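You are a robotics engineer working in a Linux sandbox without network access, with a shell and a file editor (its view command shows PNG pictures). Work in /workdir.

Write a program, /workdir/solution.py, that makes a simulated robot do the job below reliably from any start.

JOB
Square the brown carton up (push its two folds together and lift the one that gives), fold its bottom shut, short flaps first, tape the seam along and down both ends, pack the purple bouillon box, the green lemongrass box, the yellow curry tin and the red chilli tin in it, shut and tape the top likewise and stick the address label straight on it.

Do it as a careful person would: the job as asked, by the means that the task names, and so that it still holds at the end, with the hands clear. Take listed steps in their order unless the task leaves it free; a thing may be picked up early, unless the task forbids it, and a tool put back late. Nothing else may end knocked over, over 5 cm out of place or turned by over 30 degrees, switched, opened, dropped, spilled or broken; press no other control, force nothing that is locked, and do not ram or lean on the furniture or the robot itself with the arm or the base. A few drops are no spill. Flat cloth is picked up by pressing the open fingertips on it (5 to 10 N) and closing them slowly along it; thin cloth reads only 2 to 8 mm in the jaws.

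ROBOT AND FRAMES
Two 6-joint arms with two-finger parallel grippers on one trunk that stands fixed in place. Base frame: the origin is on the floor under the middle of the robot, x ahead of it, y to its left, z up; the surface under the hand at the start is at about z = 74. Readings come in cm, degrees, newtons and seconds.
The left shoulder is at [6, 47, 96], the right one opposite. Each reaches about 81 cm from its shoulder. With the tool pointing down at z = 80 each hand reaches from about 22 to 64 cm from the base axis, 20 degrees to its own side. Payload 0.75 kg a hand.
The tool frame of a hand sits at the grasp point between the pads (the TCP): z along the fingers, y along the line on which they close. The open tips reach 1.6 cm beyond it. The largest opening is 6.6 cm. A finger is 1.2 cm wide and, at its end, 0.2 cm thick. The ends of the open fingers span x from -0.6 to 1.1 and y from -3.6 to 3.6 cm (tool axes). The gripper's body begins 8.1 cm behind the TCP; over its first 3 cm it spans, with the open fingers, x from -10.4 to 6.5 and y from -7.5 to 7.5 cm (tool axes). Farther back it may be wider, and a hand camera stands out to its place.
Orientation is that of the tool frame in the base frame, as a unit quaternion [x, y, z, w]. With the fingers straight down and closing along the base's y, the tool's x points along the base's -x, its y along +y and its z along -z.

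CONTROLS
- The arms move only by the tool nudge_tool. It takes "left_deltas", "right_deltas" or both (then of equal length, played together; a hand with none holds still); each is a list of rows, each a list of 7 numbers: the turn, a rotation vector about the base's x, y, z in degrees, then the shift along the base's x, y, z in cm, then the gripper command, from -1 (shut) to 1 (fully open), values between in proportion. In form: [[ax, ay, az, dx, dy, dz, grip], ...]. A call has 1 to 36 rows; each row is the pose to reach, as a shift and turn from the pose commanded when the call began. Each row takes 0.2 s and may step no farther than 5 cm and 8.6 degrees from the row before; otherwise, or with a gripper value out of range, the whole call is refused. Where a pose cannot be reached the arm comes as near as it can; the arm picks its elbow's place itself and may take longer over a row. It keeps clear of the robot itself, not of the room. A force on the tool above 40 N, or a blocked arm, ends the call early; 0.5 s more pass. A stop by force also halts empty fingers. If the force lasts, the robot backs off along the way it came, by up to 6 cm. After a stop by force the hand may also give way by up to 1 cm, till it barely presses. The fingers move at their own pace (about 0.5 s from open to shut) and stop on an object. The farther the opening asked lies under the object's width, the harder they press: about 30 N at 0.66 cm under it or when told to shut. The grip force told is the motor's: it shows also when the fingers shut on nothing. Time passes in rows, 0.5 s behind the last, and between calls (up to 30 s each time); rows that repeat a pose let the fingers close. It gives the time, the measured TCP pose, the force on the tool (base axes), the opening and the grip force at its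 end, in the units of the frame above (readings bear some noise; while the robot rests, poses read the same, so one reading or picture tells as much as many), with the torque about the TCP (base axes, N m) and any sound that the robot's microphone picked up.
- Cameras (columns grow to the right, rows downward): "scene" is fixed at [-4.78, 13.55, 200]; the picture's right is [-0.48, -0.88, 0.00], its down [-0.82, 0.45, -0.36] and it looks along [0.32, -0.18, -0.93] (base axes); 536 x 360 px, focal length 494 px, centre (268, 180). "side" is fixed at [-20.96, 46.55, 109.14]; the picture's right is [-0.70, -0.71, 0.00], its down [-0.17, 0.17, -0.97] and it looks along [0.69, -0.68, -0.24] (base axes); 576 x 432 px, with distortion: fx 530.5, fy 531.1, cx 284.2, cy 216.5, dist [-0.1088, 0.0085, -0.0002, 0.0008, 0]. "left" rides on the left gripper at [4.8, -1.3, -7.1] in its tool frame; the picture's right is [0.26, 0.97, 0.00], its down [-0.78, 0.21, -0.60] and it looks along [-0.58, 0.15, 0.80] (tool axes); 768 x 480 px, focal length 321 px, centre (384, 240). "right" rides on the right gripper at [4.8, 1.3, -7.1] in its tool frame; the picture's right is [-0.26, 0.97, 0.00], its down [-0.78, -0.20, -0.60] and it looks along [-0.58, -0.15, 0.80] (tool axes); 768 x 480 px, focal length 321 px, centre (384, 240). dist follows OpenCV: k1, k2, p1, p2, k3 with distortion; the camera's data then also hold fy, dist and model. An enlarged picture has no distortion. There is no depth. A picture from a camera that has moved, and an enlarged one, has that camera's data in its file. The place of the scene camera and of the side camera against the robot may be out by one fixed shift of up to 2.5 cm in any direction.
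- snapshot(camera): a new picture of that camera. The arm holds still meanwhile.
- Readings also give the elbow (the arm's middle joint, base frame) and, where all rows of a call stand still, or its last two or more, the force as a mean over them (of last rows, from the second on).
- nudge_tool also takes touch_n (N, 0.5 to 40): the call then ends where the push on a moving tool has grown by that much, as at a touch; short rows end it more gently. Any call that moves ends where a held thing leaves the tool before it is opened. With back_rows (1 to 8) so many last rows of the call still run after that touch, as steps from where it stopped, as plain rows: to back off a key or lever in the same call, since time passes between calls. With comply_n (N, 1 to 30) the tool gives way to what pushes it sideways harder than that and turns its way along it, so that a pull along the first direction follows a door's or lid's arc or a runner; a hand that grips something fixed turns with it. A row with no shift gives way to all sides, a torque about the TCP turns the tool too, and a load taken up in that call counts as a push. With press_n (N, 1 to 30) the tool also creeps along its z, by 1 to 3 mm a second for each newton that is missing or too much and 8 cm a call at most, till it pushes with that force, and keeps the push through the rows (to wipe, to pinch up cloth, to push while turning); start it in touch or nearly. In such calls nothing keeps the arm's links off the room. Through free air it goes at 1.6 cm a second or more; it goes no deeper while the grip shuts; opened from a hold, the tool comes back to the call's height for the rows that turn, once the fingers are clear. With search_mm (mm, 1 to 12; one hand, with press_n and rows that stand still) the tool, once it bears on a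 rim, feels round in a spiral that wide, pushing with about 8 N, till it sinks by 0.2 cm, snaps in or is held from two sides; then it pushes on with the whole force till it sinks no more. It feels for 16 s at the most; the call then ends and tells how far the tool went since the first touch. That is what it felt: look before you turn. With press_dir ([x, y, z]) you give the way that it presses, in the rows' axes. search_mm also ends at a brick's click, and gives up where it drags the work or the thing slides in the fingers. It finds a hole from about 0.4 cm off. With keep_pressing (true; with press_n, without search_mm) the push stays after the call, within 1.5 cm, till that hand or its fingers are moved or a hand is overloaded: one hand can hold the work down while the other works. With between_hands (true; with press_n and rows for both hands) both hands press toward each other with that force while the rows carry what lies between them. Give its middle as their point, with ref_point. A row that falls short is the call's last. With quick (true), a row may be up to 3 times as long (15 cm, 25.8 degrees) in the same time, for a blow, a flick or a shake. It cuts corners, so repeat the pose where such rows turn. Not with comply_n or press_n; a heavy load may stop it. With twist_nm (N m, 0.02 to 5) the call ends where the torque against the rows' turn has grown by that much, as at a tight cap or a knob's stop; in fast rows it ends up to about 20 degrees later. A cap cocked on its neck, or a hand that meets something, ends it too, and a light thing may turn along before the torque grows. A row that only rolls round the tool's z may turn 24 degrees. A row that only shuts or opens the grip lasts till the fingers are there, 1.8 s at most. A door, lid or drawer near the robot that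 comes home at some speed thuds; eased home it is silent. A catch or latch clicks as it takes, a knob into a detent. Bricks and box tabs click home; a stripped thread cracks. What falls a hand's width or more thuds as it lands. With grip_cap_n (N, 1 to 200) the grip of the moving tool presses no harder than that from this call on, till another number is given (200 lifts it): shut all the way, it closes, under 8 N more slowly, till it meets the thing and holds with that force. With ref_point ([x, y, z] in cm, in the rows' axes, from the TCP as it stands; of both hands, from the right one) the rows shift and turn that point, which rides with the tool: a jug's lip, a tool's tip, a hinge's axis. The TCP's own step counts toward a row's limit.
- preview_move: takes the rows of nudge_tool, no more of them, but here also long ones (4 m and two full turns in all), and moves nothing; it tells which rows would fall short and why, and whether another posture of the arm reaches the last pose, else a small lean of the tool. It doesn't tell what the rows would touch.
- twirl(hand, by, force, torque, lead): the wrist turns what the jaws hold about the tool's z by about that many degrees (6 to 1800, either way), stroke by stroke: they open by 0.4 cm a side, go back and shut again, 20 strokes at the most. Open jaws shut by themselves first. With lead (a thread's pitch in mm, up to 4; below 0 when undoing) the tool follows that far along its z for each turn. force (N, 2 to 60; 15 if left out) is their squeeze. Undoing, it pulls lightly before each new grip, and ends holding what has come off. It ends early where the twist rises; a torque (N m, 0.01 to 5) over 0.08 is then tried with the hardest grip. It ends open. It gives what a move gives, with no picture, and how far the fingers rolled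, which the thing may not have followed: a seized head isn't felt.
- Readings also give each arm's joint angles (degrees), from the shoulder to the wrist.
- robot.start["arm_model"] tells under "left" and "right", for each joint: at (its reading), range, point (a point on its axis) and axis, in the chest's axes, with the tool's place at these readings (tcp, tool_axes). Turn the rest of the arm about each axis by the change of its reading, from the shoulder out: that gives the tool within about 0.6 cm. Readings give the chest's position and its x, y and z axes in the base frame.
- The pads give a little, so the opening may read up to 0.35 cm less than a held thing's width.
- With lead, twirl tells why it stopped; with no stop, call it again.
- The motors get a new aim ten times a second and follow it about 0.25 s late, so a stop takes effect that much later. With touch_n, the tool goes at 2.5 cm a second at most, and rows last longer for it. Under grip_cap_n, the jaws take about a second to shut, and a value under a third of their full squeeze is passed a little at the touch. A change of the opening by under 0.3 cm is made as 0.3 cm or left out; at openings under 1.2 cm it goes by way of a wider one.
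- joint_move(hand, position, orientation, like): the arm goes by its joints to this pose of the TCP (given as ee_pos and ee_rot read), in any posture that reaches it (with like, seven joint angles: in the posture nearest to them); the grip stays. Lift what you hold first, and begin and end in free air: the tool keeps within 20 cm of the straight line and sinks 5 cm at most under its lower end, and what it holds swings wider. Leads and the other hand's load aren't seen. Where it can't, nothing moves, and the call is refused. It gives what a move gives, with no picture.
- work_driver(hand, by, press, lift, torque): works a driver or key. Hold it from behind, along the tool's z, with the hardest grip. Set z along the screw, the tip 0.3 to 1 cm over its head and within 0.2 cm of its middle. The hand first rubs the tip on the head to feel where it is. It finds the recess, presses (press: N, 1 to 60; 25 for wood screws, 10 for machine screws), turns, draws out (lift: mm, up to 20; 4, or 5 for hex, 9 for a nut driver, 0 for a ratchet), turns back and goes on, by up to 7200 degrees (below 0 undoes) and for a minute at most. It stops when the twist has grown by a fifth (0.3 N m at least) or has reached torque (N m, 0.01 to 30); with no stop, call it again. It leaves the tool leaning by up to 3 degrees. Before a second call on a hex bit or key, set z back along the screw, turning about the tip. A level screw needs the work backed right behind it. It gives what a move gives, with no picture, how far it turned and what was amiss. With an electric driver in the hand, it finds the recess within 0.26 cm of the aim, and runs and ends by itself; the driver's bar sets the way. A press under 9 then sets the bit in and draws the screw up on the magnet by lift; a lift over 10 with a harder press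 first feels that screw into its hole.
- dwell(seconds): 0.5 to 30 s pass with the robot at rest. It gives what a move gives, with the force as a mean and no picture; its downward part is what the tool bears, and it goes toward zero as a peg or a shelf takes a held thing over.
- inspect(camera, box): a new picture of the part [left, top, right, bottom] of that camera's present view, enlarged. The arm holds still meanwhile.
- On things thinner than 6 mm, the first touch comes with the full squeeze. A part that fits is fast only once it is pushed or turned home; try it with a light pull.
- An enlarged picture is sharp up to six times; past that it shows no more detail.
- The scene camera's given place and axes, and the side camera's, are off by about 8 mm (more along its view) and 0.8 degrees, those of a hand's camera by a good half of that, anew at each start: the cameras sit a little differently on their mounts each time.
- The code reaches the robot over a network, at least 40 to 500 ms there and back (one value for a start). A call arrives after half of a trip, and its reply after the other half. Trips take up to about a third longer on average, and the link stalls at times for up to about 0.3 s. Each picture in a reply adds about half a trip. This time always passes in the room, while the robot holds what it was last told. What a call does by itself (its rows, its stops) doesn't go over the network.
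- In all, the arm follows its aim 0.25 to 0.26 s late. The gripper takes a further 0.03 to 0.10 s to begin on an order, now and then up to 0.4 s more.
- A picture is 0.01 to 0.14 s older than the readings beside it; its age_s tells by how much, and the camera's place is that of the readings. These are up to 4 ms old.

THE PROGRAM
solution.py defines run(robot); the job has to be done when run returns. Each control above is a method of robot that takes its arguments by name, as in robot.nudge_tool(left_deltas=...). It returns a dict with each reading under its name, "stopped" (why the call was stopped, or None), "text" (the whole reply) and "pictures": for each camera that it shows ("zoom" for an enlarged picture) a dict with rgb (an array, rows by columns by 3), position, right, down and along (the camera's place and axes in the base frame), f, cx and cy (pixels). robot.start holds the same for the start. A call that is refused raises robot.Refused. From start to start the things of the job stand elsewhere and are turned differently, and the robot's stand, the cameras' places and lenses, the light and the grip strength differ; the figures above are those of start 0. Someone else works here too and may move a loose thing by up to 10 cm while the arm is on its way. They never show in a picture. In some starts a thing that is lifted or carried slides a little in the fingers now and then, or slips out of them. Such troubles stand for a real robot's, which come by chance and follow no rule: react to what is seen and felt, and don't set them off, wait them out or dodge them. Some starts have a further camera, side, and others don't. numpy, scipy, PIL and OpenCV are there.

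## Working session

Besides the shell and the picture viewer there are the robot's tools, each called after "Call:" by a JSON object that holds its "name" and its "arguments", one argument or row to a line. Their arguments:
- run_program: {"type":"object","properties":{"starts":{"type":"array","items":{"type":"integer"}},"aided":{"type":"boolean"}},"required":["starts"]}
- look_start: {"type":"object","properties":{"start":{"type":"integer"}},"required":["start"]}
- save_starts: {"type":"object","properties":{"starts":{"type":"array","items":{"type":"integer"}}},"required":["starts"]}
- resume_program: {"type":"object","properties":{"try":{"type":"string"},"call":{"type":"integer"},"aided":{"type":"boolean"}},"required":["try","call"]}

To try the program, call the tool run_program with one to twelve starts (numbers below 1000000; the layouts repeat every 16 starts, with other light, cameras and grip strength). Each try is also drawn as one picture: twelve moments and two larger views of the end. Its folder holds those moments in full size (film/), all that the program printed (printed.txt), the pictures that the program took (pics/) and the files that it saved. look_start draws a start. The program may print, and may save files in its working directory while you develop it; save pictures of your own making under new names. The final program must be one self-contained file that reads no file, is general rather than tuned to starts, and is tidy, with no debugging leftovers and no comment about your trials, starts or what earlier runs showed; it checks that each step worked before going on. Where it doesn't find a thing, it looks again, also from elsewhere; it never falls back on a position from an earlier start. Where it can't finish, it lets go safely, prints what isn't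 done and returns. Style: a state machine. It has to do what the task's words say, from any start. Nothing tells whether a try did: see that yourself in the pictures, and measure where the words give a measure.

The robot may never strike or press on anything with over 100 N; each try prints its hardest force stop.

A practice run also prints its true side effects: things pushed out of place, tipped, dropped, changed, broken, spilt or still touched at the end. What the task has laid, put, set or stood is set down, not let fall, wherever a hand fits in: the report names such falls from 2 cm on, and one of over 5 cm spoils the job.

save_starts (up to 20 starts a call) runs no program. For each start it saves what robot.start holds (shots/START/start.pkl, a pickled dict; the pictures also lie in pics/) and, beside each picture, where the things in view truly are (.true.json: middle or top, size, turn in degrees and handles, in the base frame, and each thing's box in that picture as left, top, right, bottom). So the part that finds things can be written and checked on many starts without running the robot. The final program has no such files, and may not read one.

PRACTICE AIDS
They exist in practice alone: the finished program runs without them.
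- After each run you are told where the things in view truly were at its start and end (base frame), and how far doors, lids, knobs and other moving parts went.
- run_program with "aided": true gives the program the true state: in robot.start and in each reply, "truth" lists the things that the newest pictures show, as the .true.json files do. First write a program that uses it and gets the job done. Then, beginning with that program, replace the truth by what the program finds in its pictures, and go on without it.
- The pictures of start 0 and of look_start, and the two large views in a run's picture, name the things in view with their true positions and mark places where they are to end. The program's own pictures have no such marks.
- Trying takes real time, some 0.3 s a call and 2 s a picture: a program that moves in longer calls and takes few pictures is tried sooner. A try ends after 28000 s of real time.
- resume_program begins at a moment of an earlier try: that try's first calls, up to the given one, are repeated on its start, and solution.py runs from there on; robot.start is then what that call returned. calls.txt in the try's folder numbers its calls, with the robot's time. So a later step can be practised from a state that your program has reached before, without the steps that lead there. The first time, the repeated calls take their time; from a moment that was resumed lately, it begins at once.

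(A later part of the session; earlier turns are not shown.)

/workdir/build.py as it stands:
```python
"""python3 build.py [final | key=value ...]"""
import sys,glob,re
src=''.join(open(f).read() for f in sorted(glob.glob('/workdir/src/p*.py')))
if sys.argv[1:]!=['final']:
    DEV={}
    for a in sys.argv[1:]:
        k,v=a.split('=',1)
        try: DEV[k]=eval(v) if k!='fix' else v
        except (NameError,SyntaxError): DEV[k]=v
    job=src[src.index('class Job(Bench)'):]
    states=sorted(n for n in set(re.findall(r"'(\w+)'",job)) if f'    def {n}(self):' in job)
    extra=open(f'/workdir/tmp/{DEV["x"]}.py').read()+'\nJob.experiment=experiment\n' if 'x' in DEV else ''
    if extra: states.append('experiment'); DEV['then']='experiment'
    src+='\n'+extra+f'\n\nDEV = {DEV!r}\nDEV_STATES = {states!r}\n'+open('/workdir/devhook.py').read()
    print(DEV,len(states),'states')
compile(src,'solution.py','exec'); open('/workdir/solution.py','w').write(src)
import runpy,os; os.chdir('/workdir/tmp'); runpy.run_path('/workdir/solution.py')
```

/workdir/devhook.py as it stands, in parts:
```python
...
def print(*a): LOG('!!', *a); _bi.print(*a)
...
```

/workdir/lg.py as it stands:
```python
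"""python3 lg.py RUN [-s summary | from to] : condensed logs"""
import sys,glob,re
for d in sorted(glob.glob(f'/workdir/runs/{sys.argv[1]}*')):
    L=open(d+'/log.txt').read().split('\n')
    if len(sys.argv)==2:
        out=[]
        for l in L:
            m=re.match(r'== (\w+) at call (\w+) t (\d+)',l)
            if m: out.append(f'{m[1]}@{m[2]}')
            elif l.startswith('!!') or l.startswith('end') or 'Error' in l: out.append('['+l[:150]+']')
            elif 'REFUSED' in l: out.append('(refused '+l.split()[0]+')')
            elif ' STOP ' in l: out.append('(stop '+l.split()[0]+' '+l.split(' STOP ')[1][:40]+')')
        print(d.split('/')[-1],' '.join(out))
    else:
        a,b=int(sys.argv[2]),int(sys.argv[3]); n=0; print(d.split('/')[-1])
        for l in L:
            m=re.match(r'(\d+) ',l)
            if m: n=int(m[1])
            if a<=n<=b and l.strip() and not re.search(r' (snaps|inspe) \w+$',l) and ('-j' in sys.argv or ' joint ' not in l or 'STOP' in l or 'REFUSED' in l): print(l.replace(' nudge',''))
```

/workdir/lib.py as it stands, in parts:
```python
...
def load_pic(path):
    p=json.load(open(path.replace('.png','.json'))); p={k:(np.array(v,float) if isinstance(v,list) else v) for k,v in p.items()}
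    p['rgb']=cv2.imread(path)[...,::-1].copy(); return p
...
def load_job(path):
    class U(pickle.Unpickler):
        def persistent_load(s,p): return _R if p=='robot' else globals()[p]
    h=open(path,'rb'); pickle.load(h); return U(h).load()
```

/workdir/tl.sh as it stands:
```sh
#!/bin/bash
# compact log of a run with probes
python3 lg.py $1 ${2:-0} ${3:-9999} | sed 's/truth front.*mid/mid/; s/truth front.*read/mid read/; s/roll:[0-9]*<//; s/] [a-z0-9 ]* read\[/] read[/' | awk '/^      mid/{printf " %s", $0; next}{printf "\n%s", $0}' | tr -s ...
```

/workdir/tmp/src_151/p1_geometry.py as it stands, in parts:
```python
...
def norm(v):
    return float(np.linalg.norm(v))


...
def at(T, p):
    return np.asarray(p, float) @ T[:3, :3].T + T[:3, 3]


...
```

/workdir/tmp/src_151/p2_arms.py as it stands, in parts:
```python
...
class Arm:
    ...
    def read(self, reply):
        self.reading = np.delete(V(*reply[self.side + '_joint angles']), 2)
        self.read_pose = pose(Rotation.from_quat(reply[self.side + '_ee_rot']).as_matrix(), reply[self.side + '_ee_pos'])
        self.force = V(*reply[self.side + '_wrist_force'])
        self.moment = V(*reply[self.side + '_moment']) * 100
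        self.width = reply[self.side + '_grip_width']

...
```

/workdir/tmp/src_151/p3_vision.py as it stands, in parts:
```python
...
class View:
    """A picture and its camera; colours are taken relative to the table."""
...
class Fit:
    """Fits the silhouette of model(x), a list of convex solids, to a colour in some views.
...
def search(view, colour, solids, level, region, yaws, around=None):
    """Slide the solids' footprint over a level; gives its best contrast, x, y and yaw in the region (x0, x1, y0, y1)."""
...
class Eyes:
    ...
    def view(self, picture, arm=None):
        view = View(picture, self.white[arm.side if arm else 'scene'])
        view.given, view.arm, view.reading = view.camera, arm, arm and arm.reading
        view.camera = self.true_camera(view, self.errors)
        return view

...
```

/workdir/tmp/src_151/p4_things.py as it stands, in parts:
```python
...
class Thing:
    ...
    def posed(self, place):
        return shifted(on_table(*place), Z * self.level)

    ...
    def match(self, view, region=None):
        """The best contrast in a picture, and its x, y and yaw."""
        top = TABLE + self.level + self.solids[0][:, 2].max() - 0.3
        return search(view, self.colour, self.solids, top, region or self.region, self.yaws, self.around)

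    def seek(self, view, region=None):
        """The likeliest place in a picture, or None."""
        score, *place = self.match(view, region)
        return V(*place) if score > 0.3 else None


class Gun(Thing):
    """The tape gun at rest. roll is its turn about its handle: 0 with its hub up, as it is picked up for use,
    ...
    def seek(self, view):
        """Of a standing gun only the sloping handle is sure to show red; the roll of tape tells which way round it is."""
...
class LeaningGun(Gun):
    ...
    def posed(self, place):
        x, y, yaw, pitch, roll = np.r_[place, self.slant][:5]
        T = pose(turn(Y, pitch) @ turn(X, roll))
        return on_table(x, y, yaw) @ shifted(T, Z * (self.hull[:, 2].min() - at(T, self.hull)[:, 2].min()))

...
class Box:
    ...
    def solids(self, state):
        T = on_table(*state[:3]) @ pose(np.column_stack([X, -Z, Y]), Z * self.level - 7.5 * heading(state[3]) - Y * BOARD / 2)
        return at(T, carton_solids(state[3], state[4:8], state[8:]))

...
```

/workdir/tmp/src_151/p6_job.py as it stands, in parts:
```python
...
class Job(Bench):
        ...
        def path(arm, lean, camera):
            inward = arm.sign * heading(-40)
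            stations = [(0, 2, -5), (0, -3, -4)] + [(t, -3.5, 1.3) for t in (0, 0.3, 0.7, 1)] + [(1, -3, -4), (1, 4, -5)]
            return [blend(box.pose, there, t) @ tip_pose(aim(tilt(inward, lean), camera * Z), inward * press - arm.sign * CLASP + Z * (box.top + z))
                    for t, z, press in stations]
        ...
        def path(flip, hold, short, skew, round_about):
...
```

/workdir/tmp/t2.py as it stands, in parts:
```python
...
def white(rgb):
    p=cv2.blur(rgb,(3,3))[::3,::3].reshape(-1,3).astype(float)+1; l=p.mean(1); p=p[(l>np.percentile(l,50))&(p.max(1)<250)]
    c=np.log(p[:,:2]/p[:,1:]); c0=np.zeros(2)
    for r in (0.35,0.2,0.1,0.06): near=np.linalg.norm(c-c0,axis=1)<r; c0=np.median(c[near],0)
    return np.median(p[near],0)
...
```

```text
truly, at the start (base frame, cm): purple bouillon box middle [28.0, 6.3, 75.6], turned -37.0 degrees; brown carton inside top [28.8, -19.2, 81.8], turned -61.0 degrees; green lemongrass box middle [30.4, 16.5, 75.7], turned 3.0 degrees; yellow curry tin middle [50.6, 1.6, 75.9], turned 10.0 degrees; red chilli tin middle [39.7, 4.4, 75.8], turned 39.0 degrees; address label middle [57.0, 13.5, 81.5], turned -88.0 degrees; brown carton left wall middle [31.0, -13.9, 74.8], turned to 2.0 degrees (shut 90.0, open 0.0); brown carton back wall middle [39.9, -30.2, 75.1], turned to 178.0 degrees (shut 90.0, open 0.0); brown carton front top flap middle [40.5, -12.8, 74.2], turned to 0.0 degrees (shut 90.0, open 0.0); brown carton left top flap middle [38.5, -9.9, 74.8], turned to 0.0 degrees (shut 90.0, open 0.0); brown carton back top flap middle [47.7, -25.9, 75.1], turned to 0.0 degrees (shut 90.0, open 0.0); brown carton front bottom flap middle [24.9, -21.3, 74.2], turned to 0.0 degrees (shut 90.0, open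 0.0); brown carton left bottom flap middle [23.6, -18.0, 74.8], turned to 0.0 degrees (shut 90.0, open 0.0); brown carton back bottom flap middle [32.1, -34.4, 75.1], turned to 0.0 degrees (shut 90.0, open 0.0); brown carton right top flap middle [49.0, -29.2, 74.4], turned to -0.0 degrees (shut 90.0, open 0.0); blue toothpick holder middle [26.2, 28.5, 76.9], turned -90.0 degrees
truly, at the end (base frame, cm): brown carton middle [47.5, -6.7, 79.2], turned -45.0 degrees; purple bouillon box middle [44.8, -9.4, 76.3], turned 137.0 degrees; brown carton inside top [42.1, -12.1, 74.8], turned -45.0 degrees; green lemongrass box middle [39.5, -14.7, 76.4], turned 137.0 degrees; yellow curry tin middle [45.0, -9.4, 79.8], turned 87.0 degrees; red chilli tin middle [39.3, -15.3, 79.9], turned -13.0 degrees; address label middle [44.9, -10.0, 84.5], turned -136.0 degrees; wooden leg middle [36.1, -68.2, 78.0], turned -90.0 degrees; wooden leg middle [36.1, -73.8, 78.0], turned -90.0 degrees; wooden leg middle [36.1, -79.4, 78.0], turned -90.0 degrees; thumb nut middle [29.1, -66.3, 74.6], turned -90.0 degrees; wooden leg middle [36.1, -85.0, 78.0], turned -90.0 degrees; green dip pot middle [26.2, 52.2, 75.8], turned -90.0 degrees; red tape gun middle [40.1, -51.4, 76.9], turned 8.0 degrees; snuffer lid middle [27.1, -85.4, 75.1], turned -90.0 degrees; steel drip dish middle [49.6, -68.5, 75.0], turned -90.0 degrees
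truly, parts that move: brown carton left wall turns from 90 (shut) to 0 (open) degrees: 2 at the start, 2 to 135 on the way, 87.5 at the end; brown carton back wall turns from 90 (shut) to 0 (open) degrees: 178 at the start, 45 to 178 on the way, 92.5 at the end; brown carton front top flap turns from 90 (shut) to 0 (open) degrees: 0 at the start, -52.7 to 90.4 on the way, 90.4 at the end; brown carton left top flap turns from 90 (shut) to 0 (open) degrees: 0 at the start, 0 to 156.4 on the way, 92.4 at the end; brown carton back top flap turns from 90 (shut) to 0 (open) degrees: 0 at the start, -53.1 to 90.4 on the way, 90.3 at the end; brown carton front bottom flap turns from 90 (shut) to 0 (open) degrees: 0 at the start, -1.5 to 90.4 on the way, 90 at the end; brown carton left bottom flap turns from 90 (shut) to 0 (open) degrees: 0 at the start, 0 to 155.1 on the way, 89.7 at the end; brown carton back bottom flap turns from 90 (shut) to 0 (open) degrees: 0 at the start, -28.6 to 90.5 on the way, 90 at the end
The carton is packed, taped and labelled.

start 171: the program ran to its end; ended at 1074 s after 769 calls; force stops 0; side effects: none; picture: runs/151_start171/film.png
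truly, at the start (base frame, cm): brown carton middle [36.9, -10.5, 74.2], turned -75.0 degrees; purple bouillon box middle [36.1, 9.2, 75.6], turned -2.0 degrees; brown carton inside top [32.6, -11.6, 81.8], turned -75.0 degrees; green lemongrass box middle [32.8, 19.5, 75.7], turned -74.0 degrees; yellow curry tin middle [52.4, 10.1, 75.9], turned -25.0 degrees; red chilli tin middle [51.6, 21.8, 75.8], turned 17.0 degrees; address label middle [63.4, 15.3, 81.5], turned -101.0 degrees; brown carton left wall middle [36.0, -7.1, 74.8], turned to 2.0 degrees (shut 90.0, open 0.0); brown carton left bottom flap middle [27.8, -9.2, 74.8], turned to 0.0 degrees (shut 90.0, open 0.0); brown carton front bottom flap middle [28.3, -12.7, 74.2], turned to 0.0 degrees (shut 90.0, open 0.0); brown carton left top flap middle [44.2, -4.9, 74.8], turned to 0.0 degrees (shut 90.0, open 0.0); blue toothpick holder middle [31.2, 33.5, 76.9], turned -90.0 degrees; brown carton front top flap middle [45.5, -8.2, 74.2], turned to 0.0 degrees (shut 90.0, open 0.0); black pepper shaker middle [38.4, 36.5, 76.8], turned -90.0 degrees; brown carton back wall middle [40.7, -25.0, 75.1], turned to 178.0 degrees (shut 90.0, open 0.0); brown carton back bottom flap middle [32.1, -27.2, 75.1], turned to 0.0 degrees (shut 90.0, open 0.0)
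truly, at the end (base frame, cm): brown carton middle [46.3, -7.0, 79.2], turned -44.0 degrees; purple bouillon box middle [43.8, -9.8, 76.3], turned -42.0 degrees; brown carton inside top [40.9, -12.4, 74.8], turned -44.0 degrees; green lemongrass box middle [38.8, -15.4, 76.4], turned -43.0 degrees; yellow curry tin middle [44.4, -9.5, 79.8], turned 52.0 degrees; red chilli tin middle [38.7, -15.3, 79.9], turned 107.0 degrees; address label middle [43.4, -10.6, 84.5], turned -134.0 degrees; wooden leg middle [41.1, -68.8, 78.0], turned -90.0 degrees; wooden leg middle [41.1, -74.4, 78.0], turned -90.0 degrees; wooden leg middle [41.1, -63.2, 78.0], turned -90.0 degrees; wooden leg middle [41.1, -80.0, 78.0], turned -90.0 degrees; thumb nut middle [34.1, -66.9, 74.6], turned -90.0 degrees; thumb nut middle [34.1, -72.5, 74.6], turned -90.0 degrees; thumb nut middle [34.1, -61.3, 74.6], turned -90.0 degrees; green dip pot middle [31.2, 57.2, 75.8], turned -90.0 degrees; broth cup lid middle [38.4, 53.0, 75.4], turned -90.0 degrees
truly, parts that move: brown carton left wall turns from 90 (shut) to 0 (open) degrees: 2 at the start, 2 to 135 on the way, 87.5 at the end; brown carton left bottom flap turns from 90 (shut) to 0 (open) degrees: 0 at the start, 0 to 153.1 on the way, 89.7 at the end; brown carton front bottom flap turns from 90 (shut) to 0 (open) degrees: 0 at the start, -1.2 to 90.4 on the way, 90 at the end; brown carton left top flap turns from 90 (shut) to 0 (open) degrees: 0 at the start, 0 to 158 on the way, 95.5 at the end; brown carton front top flap turns from 90 (shut) to 0 (open) degrees: 0 at the start, -53.5 to 90.5 on the way, 90.5 at the end; brown carton back wall turns from 90 (shut) to 0 (open) degrees: 178 at the start, 45 to 178 on the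 way, 92.5 at the end; brown carton back bottom flap turns from 90 (shut) to 0 (open) degrees: 0 at the start, -26.5 to 90.4 on the way, 90 at the end; brown carton back top flap turns from 90 (shut) to 0 (open) degrees: 0 at the start, -54.4 to 90.4 on the way, 90.3 at the end
pack: the green lemongrass box is not where it was
The carton is packed, taped and labelled.

start 172: the program ran to its end; ended at 1090 s after 789 calls; force stops 0; side effects: none; picture: runs/151_start172/film.png
truly, at the start (base frame, cm): brown carton middle [44.7, -16.9, 74.2], turned -100.0 degrees; purple bouillon box middle [27.9, 3.5, 75.6], turned -11.0 degrees; brown carton inside top [40.3, -16.2, 81.8], turned -100.0 degrees; green lemongrass box middle [28.2, 14.9, 75.7], turned -58.0 degrees; yellow curry tin middle [42.8, 3.0, 75.9], turned -108.0 degrees; red chilli tin middle [41.8, 12.6, 75.8], turned 168.0 degrees; address label middle [52.9, 11.5, 81.5], turned -93.0 degrees; brown carton left bottom flap middle [36.9, -12.1, 74.8], turned to 0.0 degrees (shut 90.0, open 0.0); brown carton front bottom flap middle [35.9, -15.5, 74.2], turned to 0.0 degrees (shut 90.0, open 0.0); brown carton left wall middle [45.2, -13.5, 74.8], turned to 2.0 degrees (shut 90.0, open 0.0); brown carton back bottom flap middle [33.4, -30.2, 75.1], turned to 0.0 degrees (shut 90.0, open 0.0); label feeder middle [55.5, 11.3, 77.7], turned -93.0 degrees; blue toothpick holder middle [26.2, 28.5, 76.9], turned -90.0 degrees; black pepper shaker middle [33.4, 31.5, 76.8], turned -90.0 degrees; brown carton right bottom flap middle [33.2, -33.8, 74.4], turned to -0.0 degrees (shut 90.0, open 0.0); brown carton back wall middle [42.2, -31.7, 75.1], turned to 178.0 degrees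 (shut 90.0, open 0.0)
truly, at the end (base frame, cm): brown carton middle [46.1, -7.2, 79.2], turned -43.0 degrees; purple bouillon box middle [43.0, -10.3, 76.3], turned -39.0 degrees; brown carton inside top [40.9, -12.8, 74.8], turned -43.0 degrees; green lemongrass box middle [38.6, -15.6, 76.4], turned -43.0 degrees; yellow curry tin middle [44.2, -9.4, 79.8], turned -34.0 degrees; red chilli tin middle [37.9, -15.2, 79.9], turned -116.0 degrees; address label middle [43.6, -11.5, 84.5], turned -132.0 degrees; wooden leg middle [36.1, -79.4, 78.0], turned -90.0 degrees; wooden leg middle [36.1, -85.0, 78.0], turned -90.0 degrees; green dip pot middle [26.2, 52.2, 75.8], turned -90.0 degrees; steel drip dish middle [49.6, -68.5, 75.0], turned -90.0 degrees; broth cup lid middle [33.4, 48.0, 75.4], turned -90.0 degrees; thumb nut middle [35.6, -90.7, 74.6], turned -90.0 degrees; black support ring middle [50.1, -84.5, 74.5], turned -90.0 degrees; brass flame cover middle [28.1, -93.8, 74.9], turned -90.0 degrees; yellow dip pot middle [26.2, 43.5, 75.8], turned -90.0 degrees
truly, parts that move: brown carton left bottom flap turns from 90 (shut) to 0 (open) degrees: 0 at the start, 0 to 151.2 on the way, 89.7 at the end; brown carton front bottom flap turns from 90 (shut) to 0 (open) degrees: 0 at the start, -1.5 to 90.3 on the way, 90 at the end; brown carton left wall turns from 90 (shut) to 0 (open) degrees: 2 at the start, 2 to 135 on the way, 87.5 at the end; brown carton back bottom flap turns from 90 (shut) to 0 (open) degrees: 0 at the start, -18.7 to 90.4 on the way, 90 at the end; brown carton right bottom flap turns from 90 (shut) to 0 (open) degrees: -0 at the start, -1 to 155.5 on the way, 89.7 at the end; brown carton back wall turns from 90 (shut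) to 0 (open) degrees: 178 at the start, 45 to 178 on the way, 92.5 at the end; brown carton left top flap turns from 90 (shut) to 0 (open) degrees: 0 at the start, -0.7 to 154.6 on the way, 90.2 at the end; brown carton right wall turns from 90 (shut) to 0 (open) degrees: 2 at the start, 2 to 135 on the way, 87.5 at the end
pack: the carton does not look as it should
The carton is packed, taped and labelled.
```

```bash
cd /workdir && cp solution.py tmp/solution_151.py; ls runs/151_start162; ls runs/151_start162/pics | grep -v json | tr '\n' ' ' | cut -c1-1500; sed -n 1,3p runs/151_start162/calls.txt | cut -c1-300
```

```text
calls.txt
film
film.png
pics
printed.txt
solution.py
000_left.png 000_right.png 000_scene.png 000_side.png 004_scene.png 005_zoom.png 010_left.png 015_left.png 020_left.png 023_left.png 027_left.png 031_left.png 035_left.png 038_left.png 042_left.png 047_right.png 050_right.png 054_right.png 058_right.png 061_right.png 065_right.png 069_right.png 072_right.png 076_right.png 078_scene.png 079_zoom.png 080_scene.png 081_zoom.png 082_zoom.png 083_zoom.png 084_zoom.png 085_zoom.png 086_scene.png 087_zoom.png 088_scene.png 089_zoom.png 090_zoom.png 091_zoom.png 092_zoom.png 093_zoom.png 096_right.png 1004_left.png 1005_zoom.png 1012_left.png 1013_zoom.png 1018_zoom.png 1019_left.png 1020_left.png 1021_zoom.png 1027_zoom.png 1028_left.png 1048_scene.png 1049_zoom.png 1050_zoom.png 1051_zoom.png 1057_zoom.png 1058_left.png 1059_scene.png 105_scene.png 1060_zoom.png 1063_right.png 1069_left.png 106_zoom.png 1070_zoom.png 1072_left.png 1073_zoom.png 107_scene.png 1082_zoom.png 1083_left.png 1084_left.png 1085_zoom.png 108_zoom.png 1091_zoom.png 1092_left.png 109_zoom.png 110_zoom.png 1114_scene.png 1115_zoom.png 1116_zoom.png 1117_zoom.png 1118_zoom.png 111_zoom.png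 1122_left.png 1126_right.png 1128_zoom.png 1129_scene.png 112_zoom.png 1130_zoom.png 1134_left.png 1144_zoom.png 1145_right.png 1158_zoom.png 1159_zoom.png 115_right.png 125_right.png 169_zoom.png 170_zoom.png 174_zoom.png 175_right.png 182_zoom.png 183_right.png 191_zoom.png 192_left.png 193_right.png 197_zoom.png 198_left.png 211_zoom.png 212_left.png 213_right.png 220_zoo
1 2.7 s joint_move
2 5.5 s joint_move
3 5.6 s snapshot
```

View /workdir/runs/151_start162/film.png

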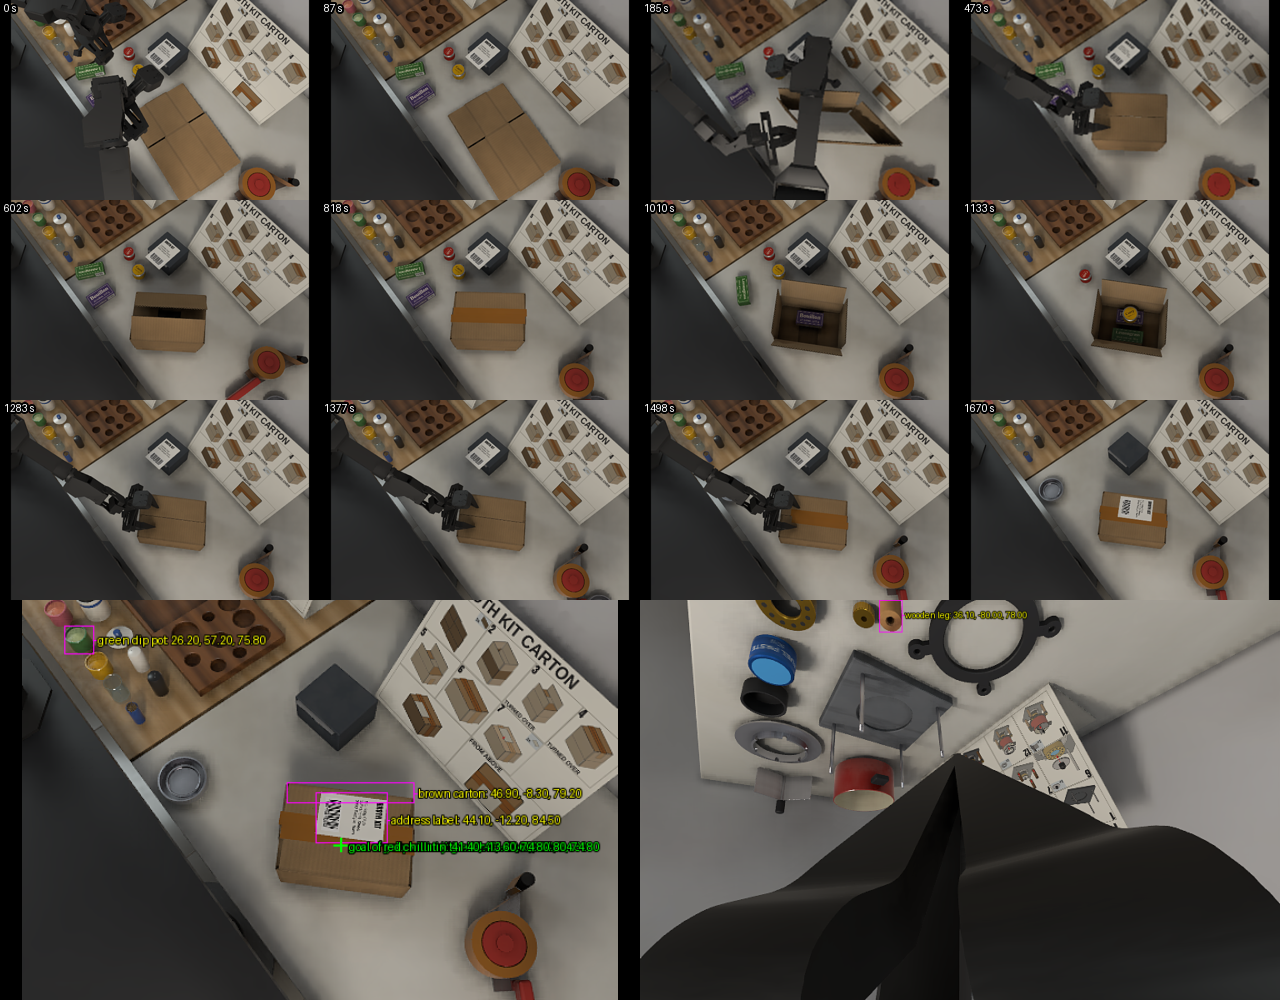

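```bash
cd /workdir && python3 build.py stop=hang_gun troubles=2
```

```text
{'stop': 'hang_gun', 'troubles': 2} 20 states
```

Call:
{"name": "run_program", "arguments": {
  "starts": [162],
  "aided": true
}}

```text
start 162: the program ran to its end; ended at 351 s after 254 calls; force stops 0; side effects: kit carton back bottom is still touched; kit carton front bottom is still touched; picture: runs/152_start162/film.png
truly, at the start (base frame, cm): brown carton middle [41.9, -12.8, 74.2], turned -96.0 degrees; purple bouillon box middle [27.1, 11.5, 75.6], turned -2.0 degrees; brown carton inside top [37.4, -12.4, 81.8], turned -96.0 degrees; green lemongrass box middle [29.8, 23.0, 75.7], turned 155.0 degrees; yellow curry tin middle [44.5, 10.6, 75.9], turned -79.0 degrees; red chilli tin middle [46.4, 19.6, 75.8], turned -160.0 degrees; address label middle [55.1, 8.5, 81.5], turned -84.0 degrees; brown carton left bottom flap middle [33.8, -8.4, 74.8], turned to 0.0 degrees (shut 90.0, open 0.0); blue toothpick holder middle [26.2, 33.5, 76.9], turned -90.0 degrees; brown carton front bottom flap middle [33.1, -11.9, 74.2], turned to 0.0 degrees (shut 90.0, open 0.0); label feeder middle [57.6, 8.7, 77.7], turned -84.0 degrees; black pepper shaker middle [33.4, 36.5, 76.8], turned -90.0 degrees; brown carton left wall middle [42.3, -9.4, 74.8], turned to 2.0 degrees (shut 90.0, open 0.0); brown carton back bottom flap middle [31.4, -26.8, 75.1], turned to 0.0 degrees (shut 90.0, open 0.0); brown carton left top flap middle [50.7, -10.3, 74.8], turned to 0.0 degrees (shut 90.0, open 0.0); small sherry glass middle [26.2, 40.5, 76.8], turned -90.0 degrees
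truly, at the end (base frame, cm): brown carton middle [34.5, -21.1, 86.6], turned -39.0 degrees; purple bouillon box middle [27.1, 11.5, 75.6], turned -2.0 degrees; brown carton inside top [39.4, -15.1, 91.1], turned -39.0 degrees; green lemongrass box middle [29.8, 23.0, 75.7], turned 155.0 degrees; yellow curry tin middle [44.5, 10.6, 75.9], turned -79.0 degrees; red chilli tin middle [46.4, 19.6, 75.8], turned -160.0 degrees; address label middle [55.1, 8.5, 81.5], turned -84.0 degrees; brown carton left bottom flap middle [33.8, -10.8, 91.3], turned to 91.0 degrees (shut 90.0, open 0.0); brown carton front bottom flap middle [36.9, -18.1, 91.7], turned to 90.3 degrees (shut 90.0, open 0.0); red tape gun middle [46.2, -48.7, 76.9], turned -6.0 degrees; steel drip dish middle [49.6, -63.6, 75.0], turned -90.0 degrees; brown carton left wall middle [30.9, -8.3, 86.6], turned to 87.4 degrees (shut 90.0, open 0.0); brown carton back bottom flap middle [42.3, -12.5, 91.7], turned to 90.4 degrees (shut 90.0, open 0.0); wooden leg middle [36.1, -63.2, 78.0], turned -90.0 degrees; brown carton back wall middle [44.7, -9.5, 86.6], turned to 92.6 degrees (shut 90.0, open 0.0); brown carton right bottom flap middle [45.4, -19.8, 91.0], turned to 94.8 degrees (shut 90.0, open 0.0)
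truly, parts that move: brown carton left bottom flap turns from 90 (shut) to 0 (open) degrees: 0 at the start, 0 to 152.2 on the way, 91 at the end; brown carton front bottom flap turns from 90 (shut) to 0 (open) degrees: 0 at the start, 0 to 90.3 on the way, 90.3 at the end; brown carton left wall turns from 90 (shut) to 0 (open) degrees: 2 at the start, 2 to 135 on the way, 87.4 at the end; brown carton back bottom flap turns from 90 (shut) to 0 (open) degrees: 0 at the start, -26.7 to 90.4 on the way, 90.4 at the end; brown carton left top flap turns from 90 (shut) to 0 (open) degrees: 0 at the start, -0.2 to 0 on the way, -0.2 at the end; brown carton back wall turns from 90 (shut) to 0 (open) degrees: 178 at the start, 45 to 178 on the way, 92.6 at the end; brown carton front top flap turns from 90 (shut) to 0 (open) degrees: 0 at the start, 0 to 9.6 on the way, 1.4 at the end; brown carton back top flap turns from 90 (shut) to 0 (open) degrees: 0 at the start, -0.2 to 1.1 on the way, 0.6 at the end
fetch_gun: the tape gun is not where it was
fetch_gun: the tape gun is not where it was
fetch_gun missed the gun's handle
```

```bash
cd /workdir && ./tl.sh 152_start162 0 999 190 | grep "fit.*red\|==\|!!\|fetch_gun" | sed 's/| tin[^|]*//' | tail -50
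```

```text
== survey at call None t 0 cpu 0
== calibrate at call 2 t 6 cpu 1
== take_stock at call 63 t 87 cpu 4
 fit 070_024 red share 0.93 n 50 x[46.8 19.1 -0. ] sd 0.07 
 fit 073_026 red share 1.00 n 58 x[48.2 -51.9 52.2] sd 0.22 
== make_room at call 63 t 87 cpu 5
 fit 079_031 red share 0.89 n 48 x[46.8 19.1 -0. ] sd 0.08 
== make_room at call 89 t 106 cpu 6
 fit 097_038 red share 0.89 n 48 x[46.8 19.1 -0. ] sd 0.08 
== stand_up at call 89 t 106 cpu 6
== square at call 123 t 156 cpu 7
== short_flaps at call 141 t 202 cpu 7
== long_flaps at call 173 t 253 cpu 9
== fetch_gun at call 195 t 284 cpu 10
 fit 199_051 red share 0.57 n 58 x[46.1 -47.3 -30.1] sd 0.09 
200 287s fetch_gun:1821 R1 tip[32.6 -69.6 104.6] lag[0.1 -0 0.1] a0 F[3 -2 -0] w6.60
 fit 202_052 red share 0.12 n 12 x[46.2 -47.4 -30. ] sd 0.23 | gun [46.2, -48.7, 76.9] -6.0 t0
 fit 203_053 red share 0.23 n 36 x[46.2 -47.4 -30. ] sd 0.18 | gun [46.2, -48.7, 76.9] -6.0 t0
 fetch_gun:1823 sight:1151 mid[ 40.4 -15.7 86.6] b90 f90 l90 r95 sq87
!! fetch_gun: the tape gun is not where it was
== find_gun at call 213 t 304 cpu 11
== hold_shut at call 213 t 304 cpu 11
== fetch_gun at call 218 t 313 cpu 11
 fit 222_056 red share 0.98 n 57 x[48.2 -51.9 52. ] sd 0.22 
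223 316s fetch_gun:1821 R1 tip[32.5 -69.5 104.6] lag[0.1 -0 0.1] a0 F[1 -0 -2] w6.60
 fit 225_057 red share 0.11 n 10 x[48.2 -52. 52.2] sd 0.28 | gun [46.2, -48.7, 76.9] -6.0 t0
 fit 226_058 red share 0.43 n 65 x[48.2 -51.9 51.9] sd 0.17 | gun [46.2, -48.7, 76.9] -6.0 t0
 fetch_gun:1823 sight:1151 mid[ 40. -15.3 86.6] b90 f90 l91 r95 sq87
!! fetch_gun: the tape gun is not where it was
== find_gun at call 236 t 332 cpu 13
== hold_shut at call 236 t 332 cpu 13
== fetch_gun at call 241 t 341 cpu 13
 fit 245_061 red share 1.00 n 58 x[48.2 -51.9 52.3] sd 0.22 
246 343s fetch_gun:1821 R1 tip[32.5 -69.6 104.6] lag[0.2 -0 0 ] a0 F[1 -1 -0] w6.60
 fit 248_062 red share 0.11 n 11 x[48.2 -52. 52.4] sd 0.24 | gun [46.2, -48.7, 76.9] -6.0 t0
 fit 249_063 red share 0.43 n 66 x[48.2 -51.9 52.3] sd 0.17 | gun [46.2, -48.7, 76.9] -6.0 t0
250 348s fetch_gun:1824 R7 tip[46.8 -56.8 75.5] lag[-0.1 0 -0.1] a0 F[2 -1 4] w6.56
251 350s fetch_gun:1825 R2 tip[46.5 -56.8 75.3] lag[0.2 -0.1 0.1] a0 F[2 1 2] w0.00
 fetch_gun:1827 mid[ 39.6 -15.3 86.6] b90 f90 l91 r95 sq87
!! fetch_gun missed the gun's handle
```

```bash
cd /workdir && sed -n '/    def rim/,/^def find_edges/p' src/p3_vision.py; sed -n '/^def find_edges/,/^class Fit/p' src/p3_vision.py; cat > tmp/hd.py <<'EOF'
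from lib import *
import re
def one(R):
    out=[]
    L=open(R+'/log.txt').read().splitlines()
    shots=[(i,l) for i,l in enumerate(L) if re.match(r'\d+ \d+s .*(snaps|inspe) ',l)]
    pics=sorted(glob.glob(R+'/pics/*.png'),key=lambda f:int(os.path.basename(f).split('_')[0]))
    pics=[p for p in pics if not os.path.basename(p).startswith('000')]
    js=sorted(glob.glob(R+'/job_*_stand_up.pkl'))
    if not js: return out
    job=load_job(js[0]); home=job.gun.place
    for (i,l),p in zip(shots[::-1],pics[::-1]):
        nx=L[i+1].strip()
        if nx.startswith('fit') and ' red ' in nx and ('fetch_gun' in l or 'find_gun' in l):
            sh=float(re.search(r'share (\S+)',nx)[1]); x=np.array(re.search(r'x\[([^\]]*)\]',nx)[1].split(),float)
            if sh<0.55 or norm(x[:3]-home)>6: continue
            pic=load_pic(p); hand='right' in p
            v=View(pic,job.eyes.white['right']) if hand else job.eyes.view(pic)
            g=Gun(0,(x[0]-5,x[0]+5,x[1]-5,x[1]+5),range(int(x[2])-12,int(x[2])+13,3))
            s=g.seek(v) if hand else x
            if s is None: out.append((R[5:],p[-13:],'none')); continue
            f=Fit([v],'red',lambda x:at(g.posed(x),g.solids),s,(1,1,5),12)
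            h=Fit([v],'red',lambda x:at(g.posed(x),g.solids[-1:]),f.x,(.2,.2,1),5)
            out.append(f'{"H" if hand else "S"}{f.share:.2f}/{f.count}:{h.share:.2f}/{h.count}')
    return [R[5:]]+out
for R in sorted(glob.glob('runs/14[67]_start*')): print(*one(R))
EOF
PYTHONPATH=.:$PYTHONPATH python3 tmp/hd.py
```

```text
    def rim(self, solids):
        """Points on the solids' common silhouette: solid, blend of its corners, pixel, outward normal, pixels per mm."""
        cover, rows = np.zeros(self.light.shape, np.uint8), []
        for k, (uv, W) in self.outlines(solids).items():
            cv2.fillConvexPoly(cover, np.round(uv * 8).astype(np.int32), 1, cv2.LINE_8, 3)
            depth = W @ solids[k][:, 2]
            for i in range(len(uv)):
                a, d = uv[i - 1], uv[i] - uv[i - 1] + 1e-9
                ends = np.sort([(4 - a) / d, (self.size - 5 - a) / d], axis=0)
                lo, hi = max(0, *ends[0]), min(1, *ends[1])
                n = int(norm(d) * (hi - lo) / max(3, 0.4 * self.f / max(depth[i - 1], depth[i], 12)) + 0.5)
                if n > 0:
                    t = (lo + (hi - lo) * (np.arange(n) + 0.5) / n)[:, None]
                    near = (1 - t) / depth[i - 1] + t / depth[i]
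                    s = t / depth[i] / near
                    rows.append((np.full(n, k), W[i - 1] * (1 - s) + W[i] * s, a + t * d,
                                 np.tile(unit([d[1], -d[0]]), (n, 1)), 0.1 * self.f * near[:, 0]))
        if not rows:
            return None
        which, W, uv, normal, scale = map(np.concatenate, zip(*rows))
        across = np.maximum(scale, 1)[:, None, None] * normal[:, None] * V(2, 4.5, -2.5)[:, None]
        inside = sample(cover.astype(np.float32), uv[:, None] + across)
        keep = (inside[:, :2].max(1) < 0.3) & (inside[:, 2] > 0.5) & (scale < 8)
        return [x[keep] for x in (which, W, uv, normal, scale)] if keep.any() else None


def find_edges(tint, dark, uv, step, reach):
def find_edges(tint, dark, uv, step, reach):
    """After how many steps outward the colour ends, whether it does so against a free background,
    and whether the starting point is hidden."""
    w, rows = max(3, reach // 5), np.arange(len(uv))
    line = uv[:, None] + step[:, None] * np.arange(-reach - w - 1, reach + w + 2)[:, None]
    dark = sample(dark, line)
    colour, shade = (np.cumsum(np.pad(x, ((0, 0), (1, 0))), axis=1) for x in (sample(tint, line), dark))
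    drop = (2 * colour[:, w:-w] - colour[:, :-2 * w] - colour[:, 2 * w:]) / w
    blocked = shade[:, 2 * w:] - shade[:, w:-w] > 0.4 * w
    offset = np.arange(drop.shape[1]) - reach - 1.5
    i = np.argmax((drop * ~blocked * np.exp(-0.5 * (offset / reach) ** 2))[:, 1:-1], axis=1) + 1
    a, b, c = drop[rows, i - 1], drop[rows, i], drop[rows, i + 1]
    good = (b > 0.33) & (b >= a) & (b >= c) & ~blocked[rows, i] & (dark[rows, i + 2 * w] < 0.5)
    return offset[i] + 0.5 * (a - c) / np.minimum(a - 2 * b + c, -1e-3), good, dark[:, reach + w - 2:reach + w + 6].max(1) > 0.5


class Fit:
146_start136 S0.96/104:0.84/66 H0.86/99:0.84/77 S0.56/76:0.54/43
146_start137 S0.87/116:0.80/63 H0.94/83:0.94/82 S0.89/119:0.87/69 S0.91/121:0.86/67 H0.91/93:0.91/81 S0.89/117:0.86/68
146_start138 S0.93/129:0.93/78 ('146_start138', '639_right.png', 'none') S0.92/126:0.89/75 S0.91/125:0.89/75 ('146_start138', '253_right.png', 'none') S0.74/102:0.87/71
146_start139 S0.90/121:0.90/72 ('146_start139', '676_right.png', 'none') S0.91/122:0.88/70 S0.92/121:0.91/72 ('146_start139', '233_right.png', 'none') S0.89/118:0.89/70
146_start140 S0.86/115:0.70/55 H0.94/83:0.94/83 S0.88/117:0.92/73 S0.92/122:0.57/45 H0.94/83:0.94/83 S0.91/121:0.84/66 S0.86/115:0.84/66 ('146_start140', '317_right.png', 'none') S0.91/121:0.94/74 S0.92/122:0.80/63 H0.94/83:0.94/83 S0.95/127:0.89/70
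146_start141 ('146_start141', '766_right.png', 'none') S0.80/108:0.77/62 S0.86/116:0.89/72 ('146_start141', '340_right.png', 'none') S0.80/106:0.81/65
146_start144 H0.81/87:0.89/80 S0.85/112:0.91/71
146_start145 S0.92/126:0.73/61 H0.94/92:0.90/80 S0.90/123:0.88/73 S0.90/123:0.67/56 ('146_start145', '291_right.png', 'none') S0.89/121:0.90/75
146_start146 S0.85/115:0.82/67 ('146_start146', '716_right.png', 'none') S0.89/120:0.89/72 S0.80/109:0.89/73 H0.90/94:0.93/85 S0.82/111:0.88/72
146_start147 S0.88/119:0.78/64 H0.86/90:0.89/79 S0.85/116:0.84/70 S0.82/112:0.74/61 H0.85/89:0.91/81 S0.83/110:0.80/64
146_start152 H0.91/103:0.88/81 S0.81/108:0.75/59
146_start168 H0.87/97:0.85/78 S0.99/75:0.91/20
147_start148 ('147_start148', '675_right.png', 'none') S0.84/111:0.77/60 S0.88/116:0.82/64 ('147_start148', '251_right.png', 'none') S0.86/115:0.67/53
147_start149 S0.91/123:0.84/68 H0.93/95:0.93/84 S0.92/123:0.80/64 S0.81/109:0.78/62 ('147_start149', '304_right.png', 'none') S0.92/119:0.82/65

147_start151 S0.78/106:0.84/68 H0.91/90:0.94/80 S0.86/117:0.91/75 S0.88/119:0.73/59 H0.92/91:0.99/83 S0.90/120:0.91/73
147_start152 H0.93/103:0.93/85 S0.88/118:0.78/62
147_start153 H0.96/100:0.99/90 S0.91/123:0.89/72 S0.71/96:0.90/73 H0.75/80:0.64/58 S0.71/95:0.89/72
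147_start154 S0.90/120:0.78/62 H0.96/98:0.97/87 S0.87/116:0.81/64 S0.88/118:0.78/62 H0.94/96:0.94/85 S0.85/113:0.82/66
147_start155 S0.86/114:0.88/69 H0.98/90:0.97/89 S0.87/114:0.87/68 S0.87/113:0.87/67 H0.97/89:0.99/91 S0.85/110:0.83/63 S0.86/112:0.84/65 H0.98/90:0.98/90 S0.85/110:0.87/66
147_start156 H0.97/85:0.97/85 S0.77/102:0.65/51
147_start157 S0.91/115:0.86/63 H0.89/79:0.90/76 S0.94/122:0.87/66 S0.93/121:0.89/68 H0.90/80:0.92/77 S0.95/126:0.88/69
147_start158 S0.93/125:0.89/72 ('147_start158', '769_right.png', 'none') S0.77/105:0.88/71 S0.90/122:0.91/74 ('147_start158', '316_right.png', 'none') S0.94/123:0.88/67
147_start159 H0.96/92:0.94/79 S0.88/103:0.92/58
```

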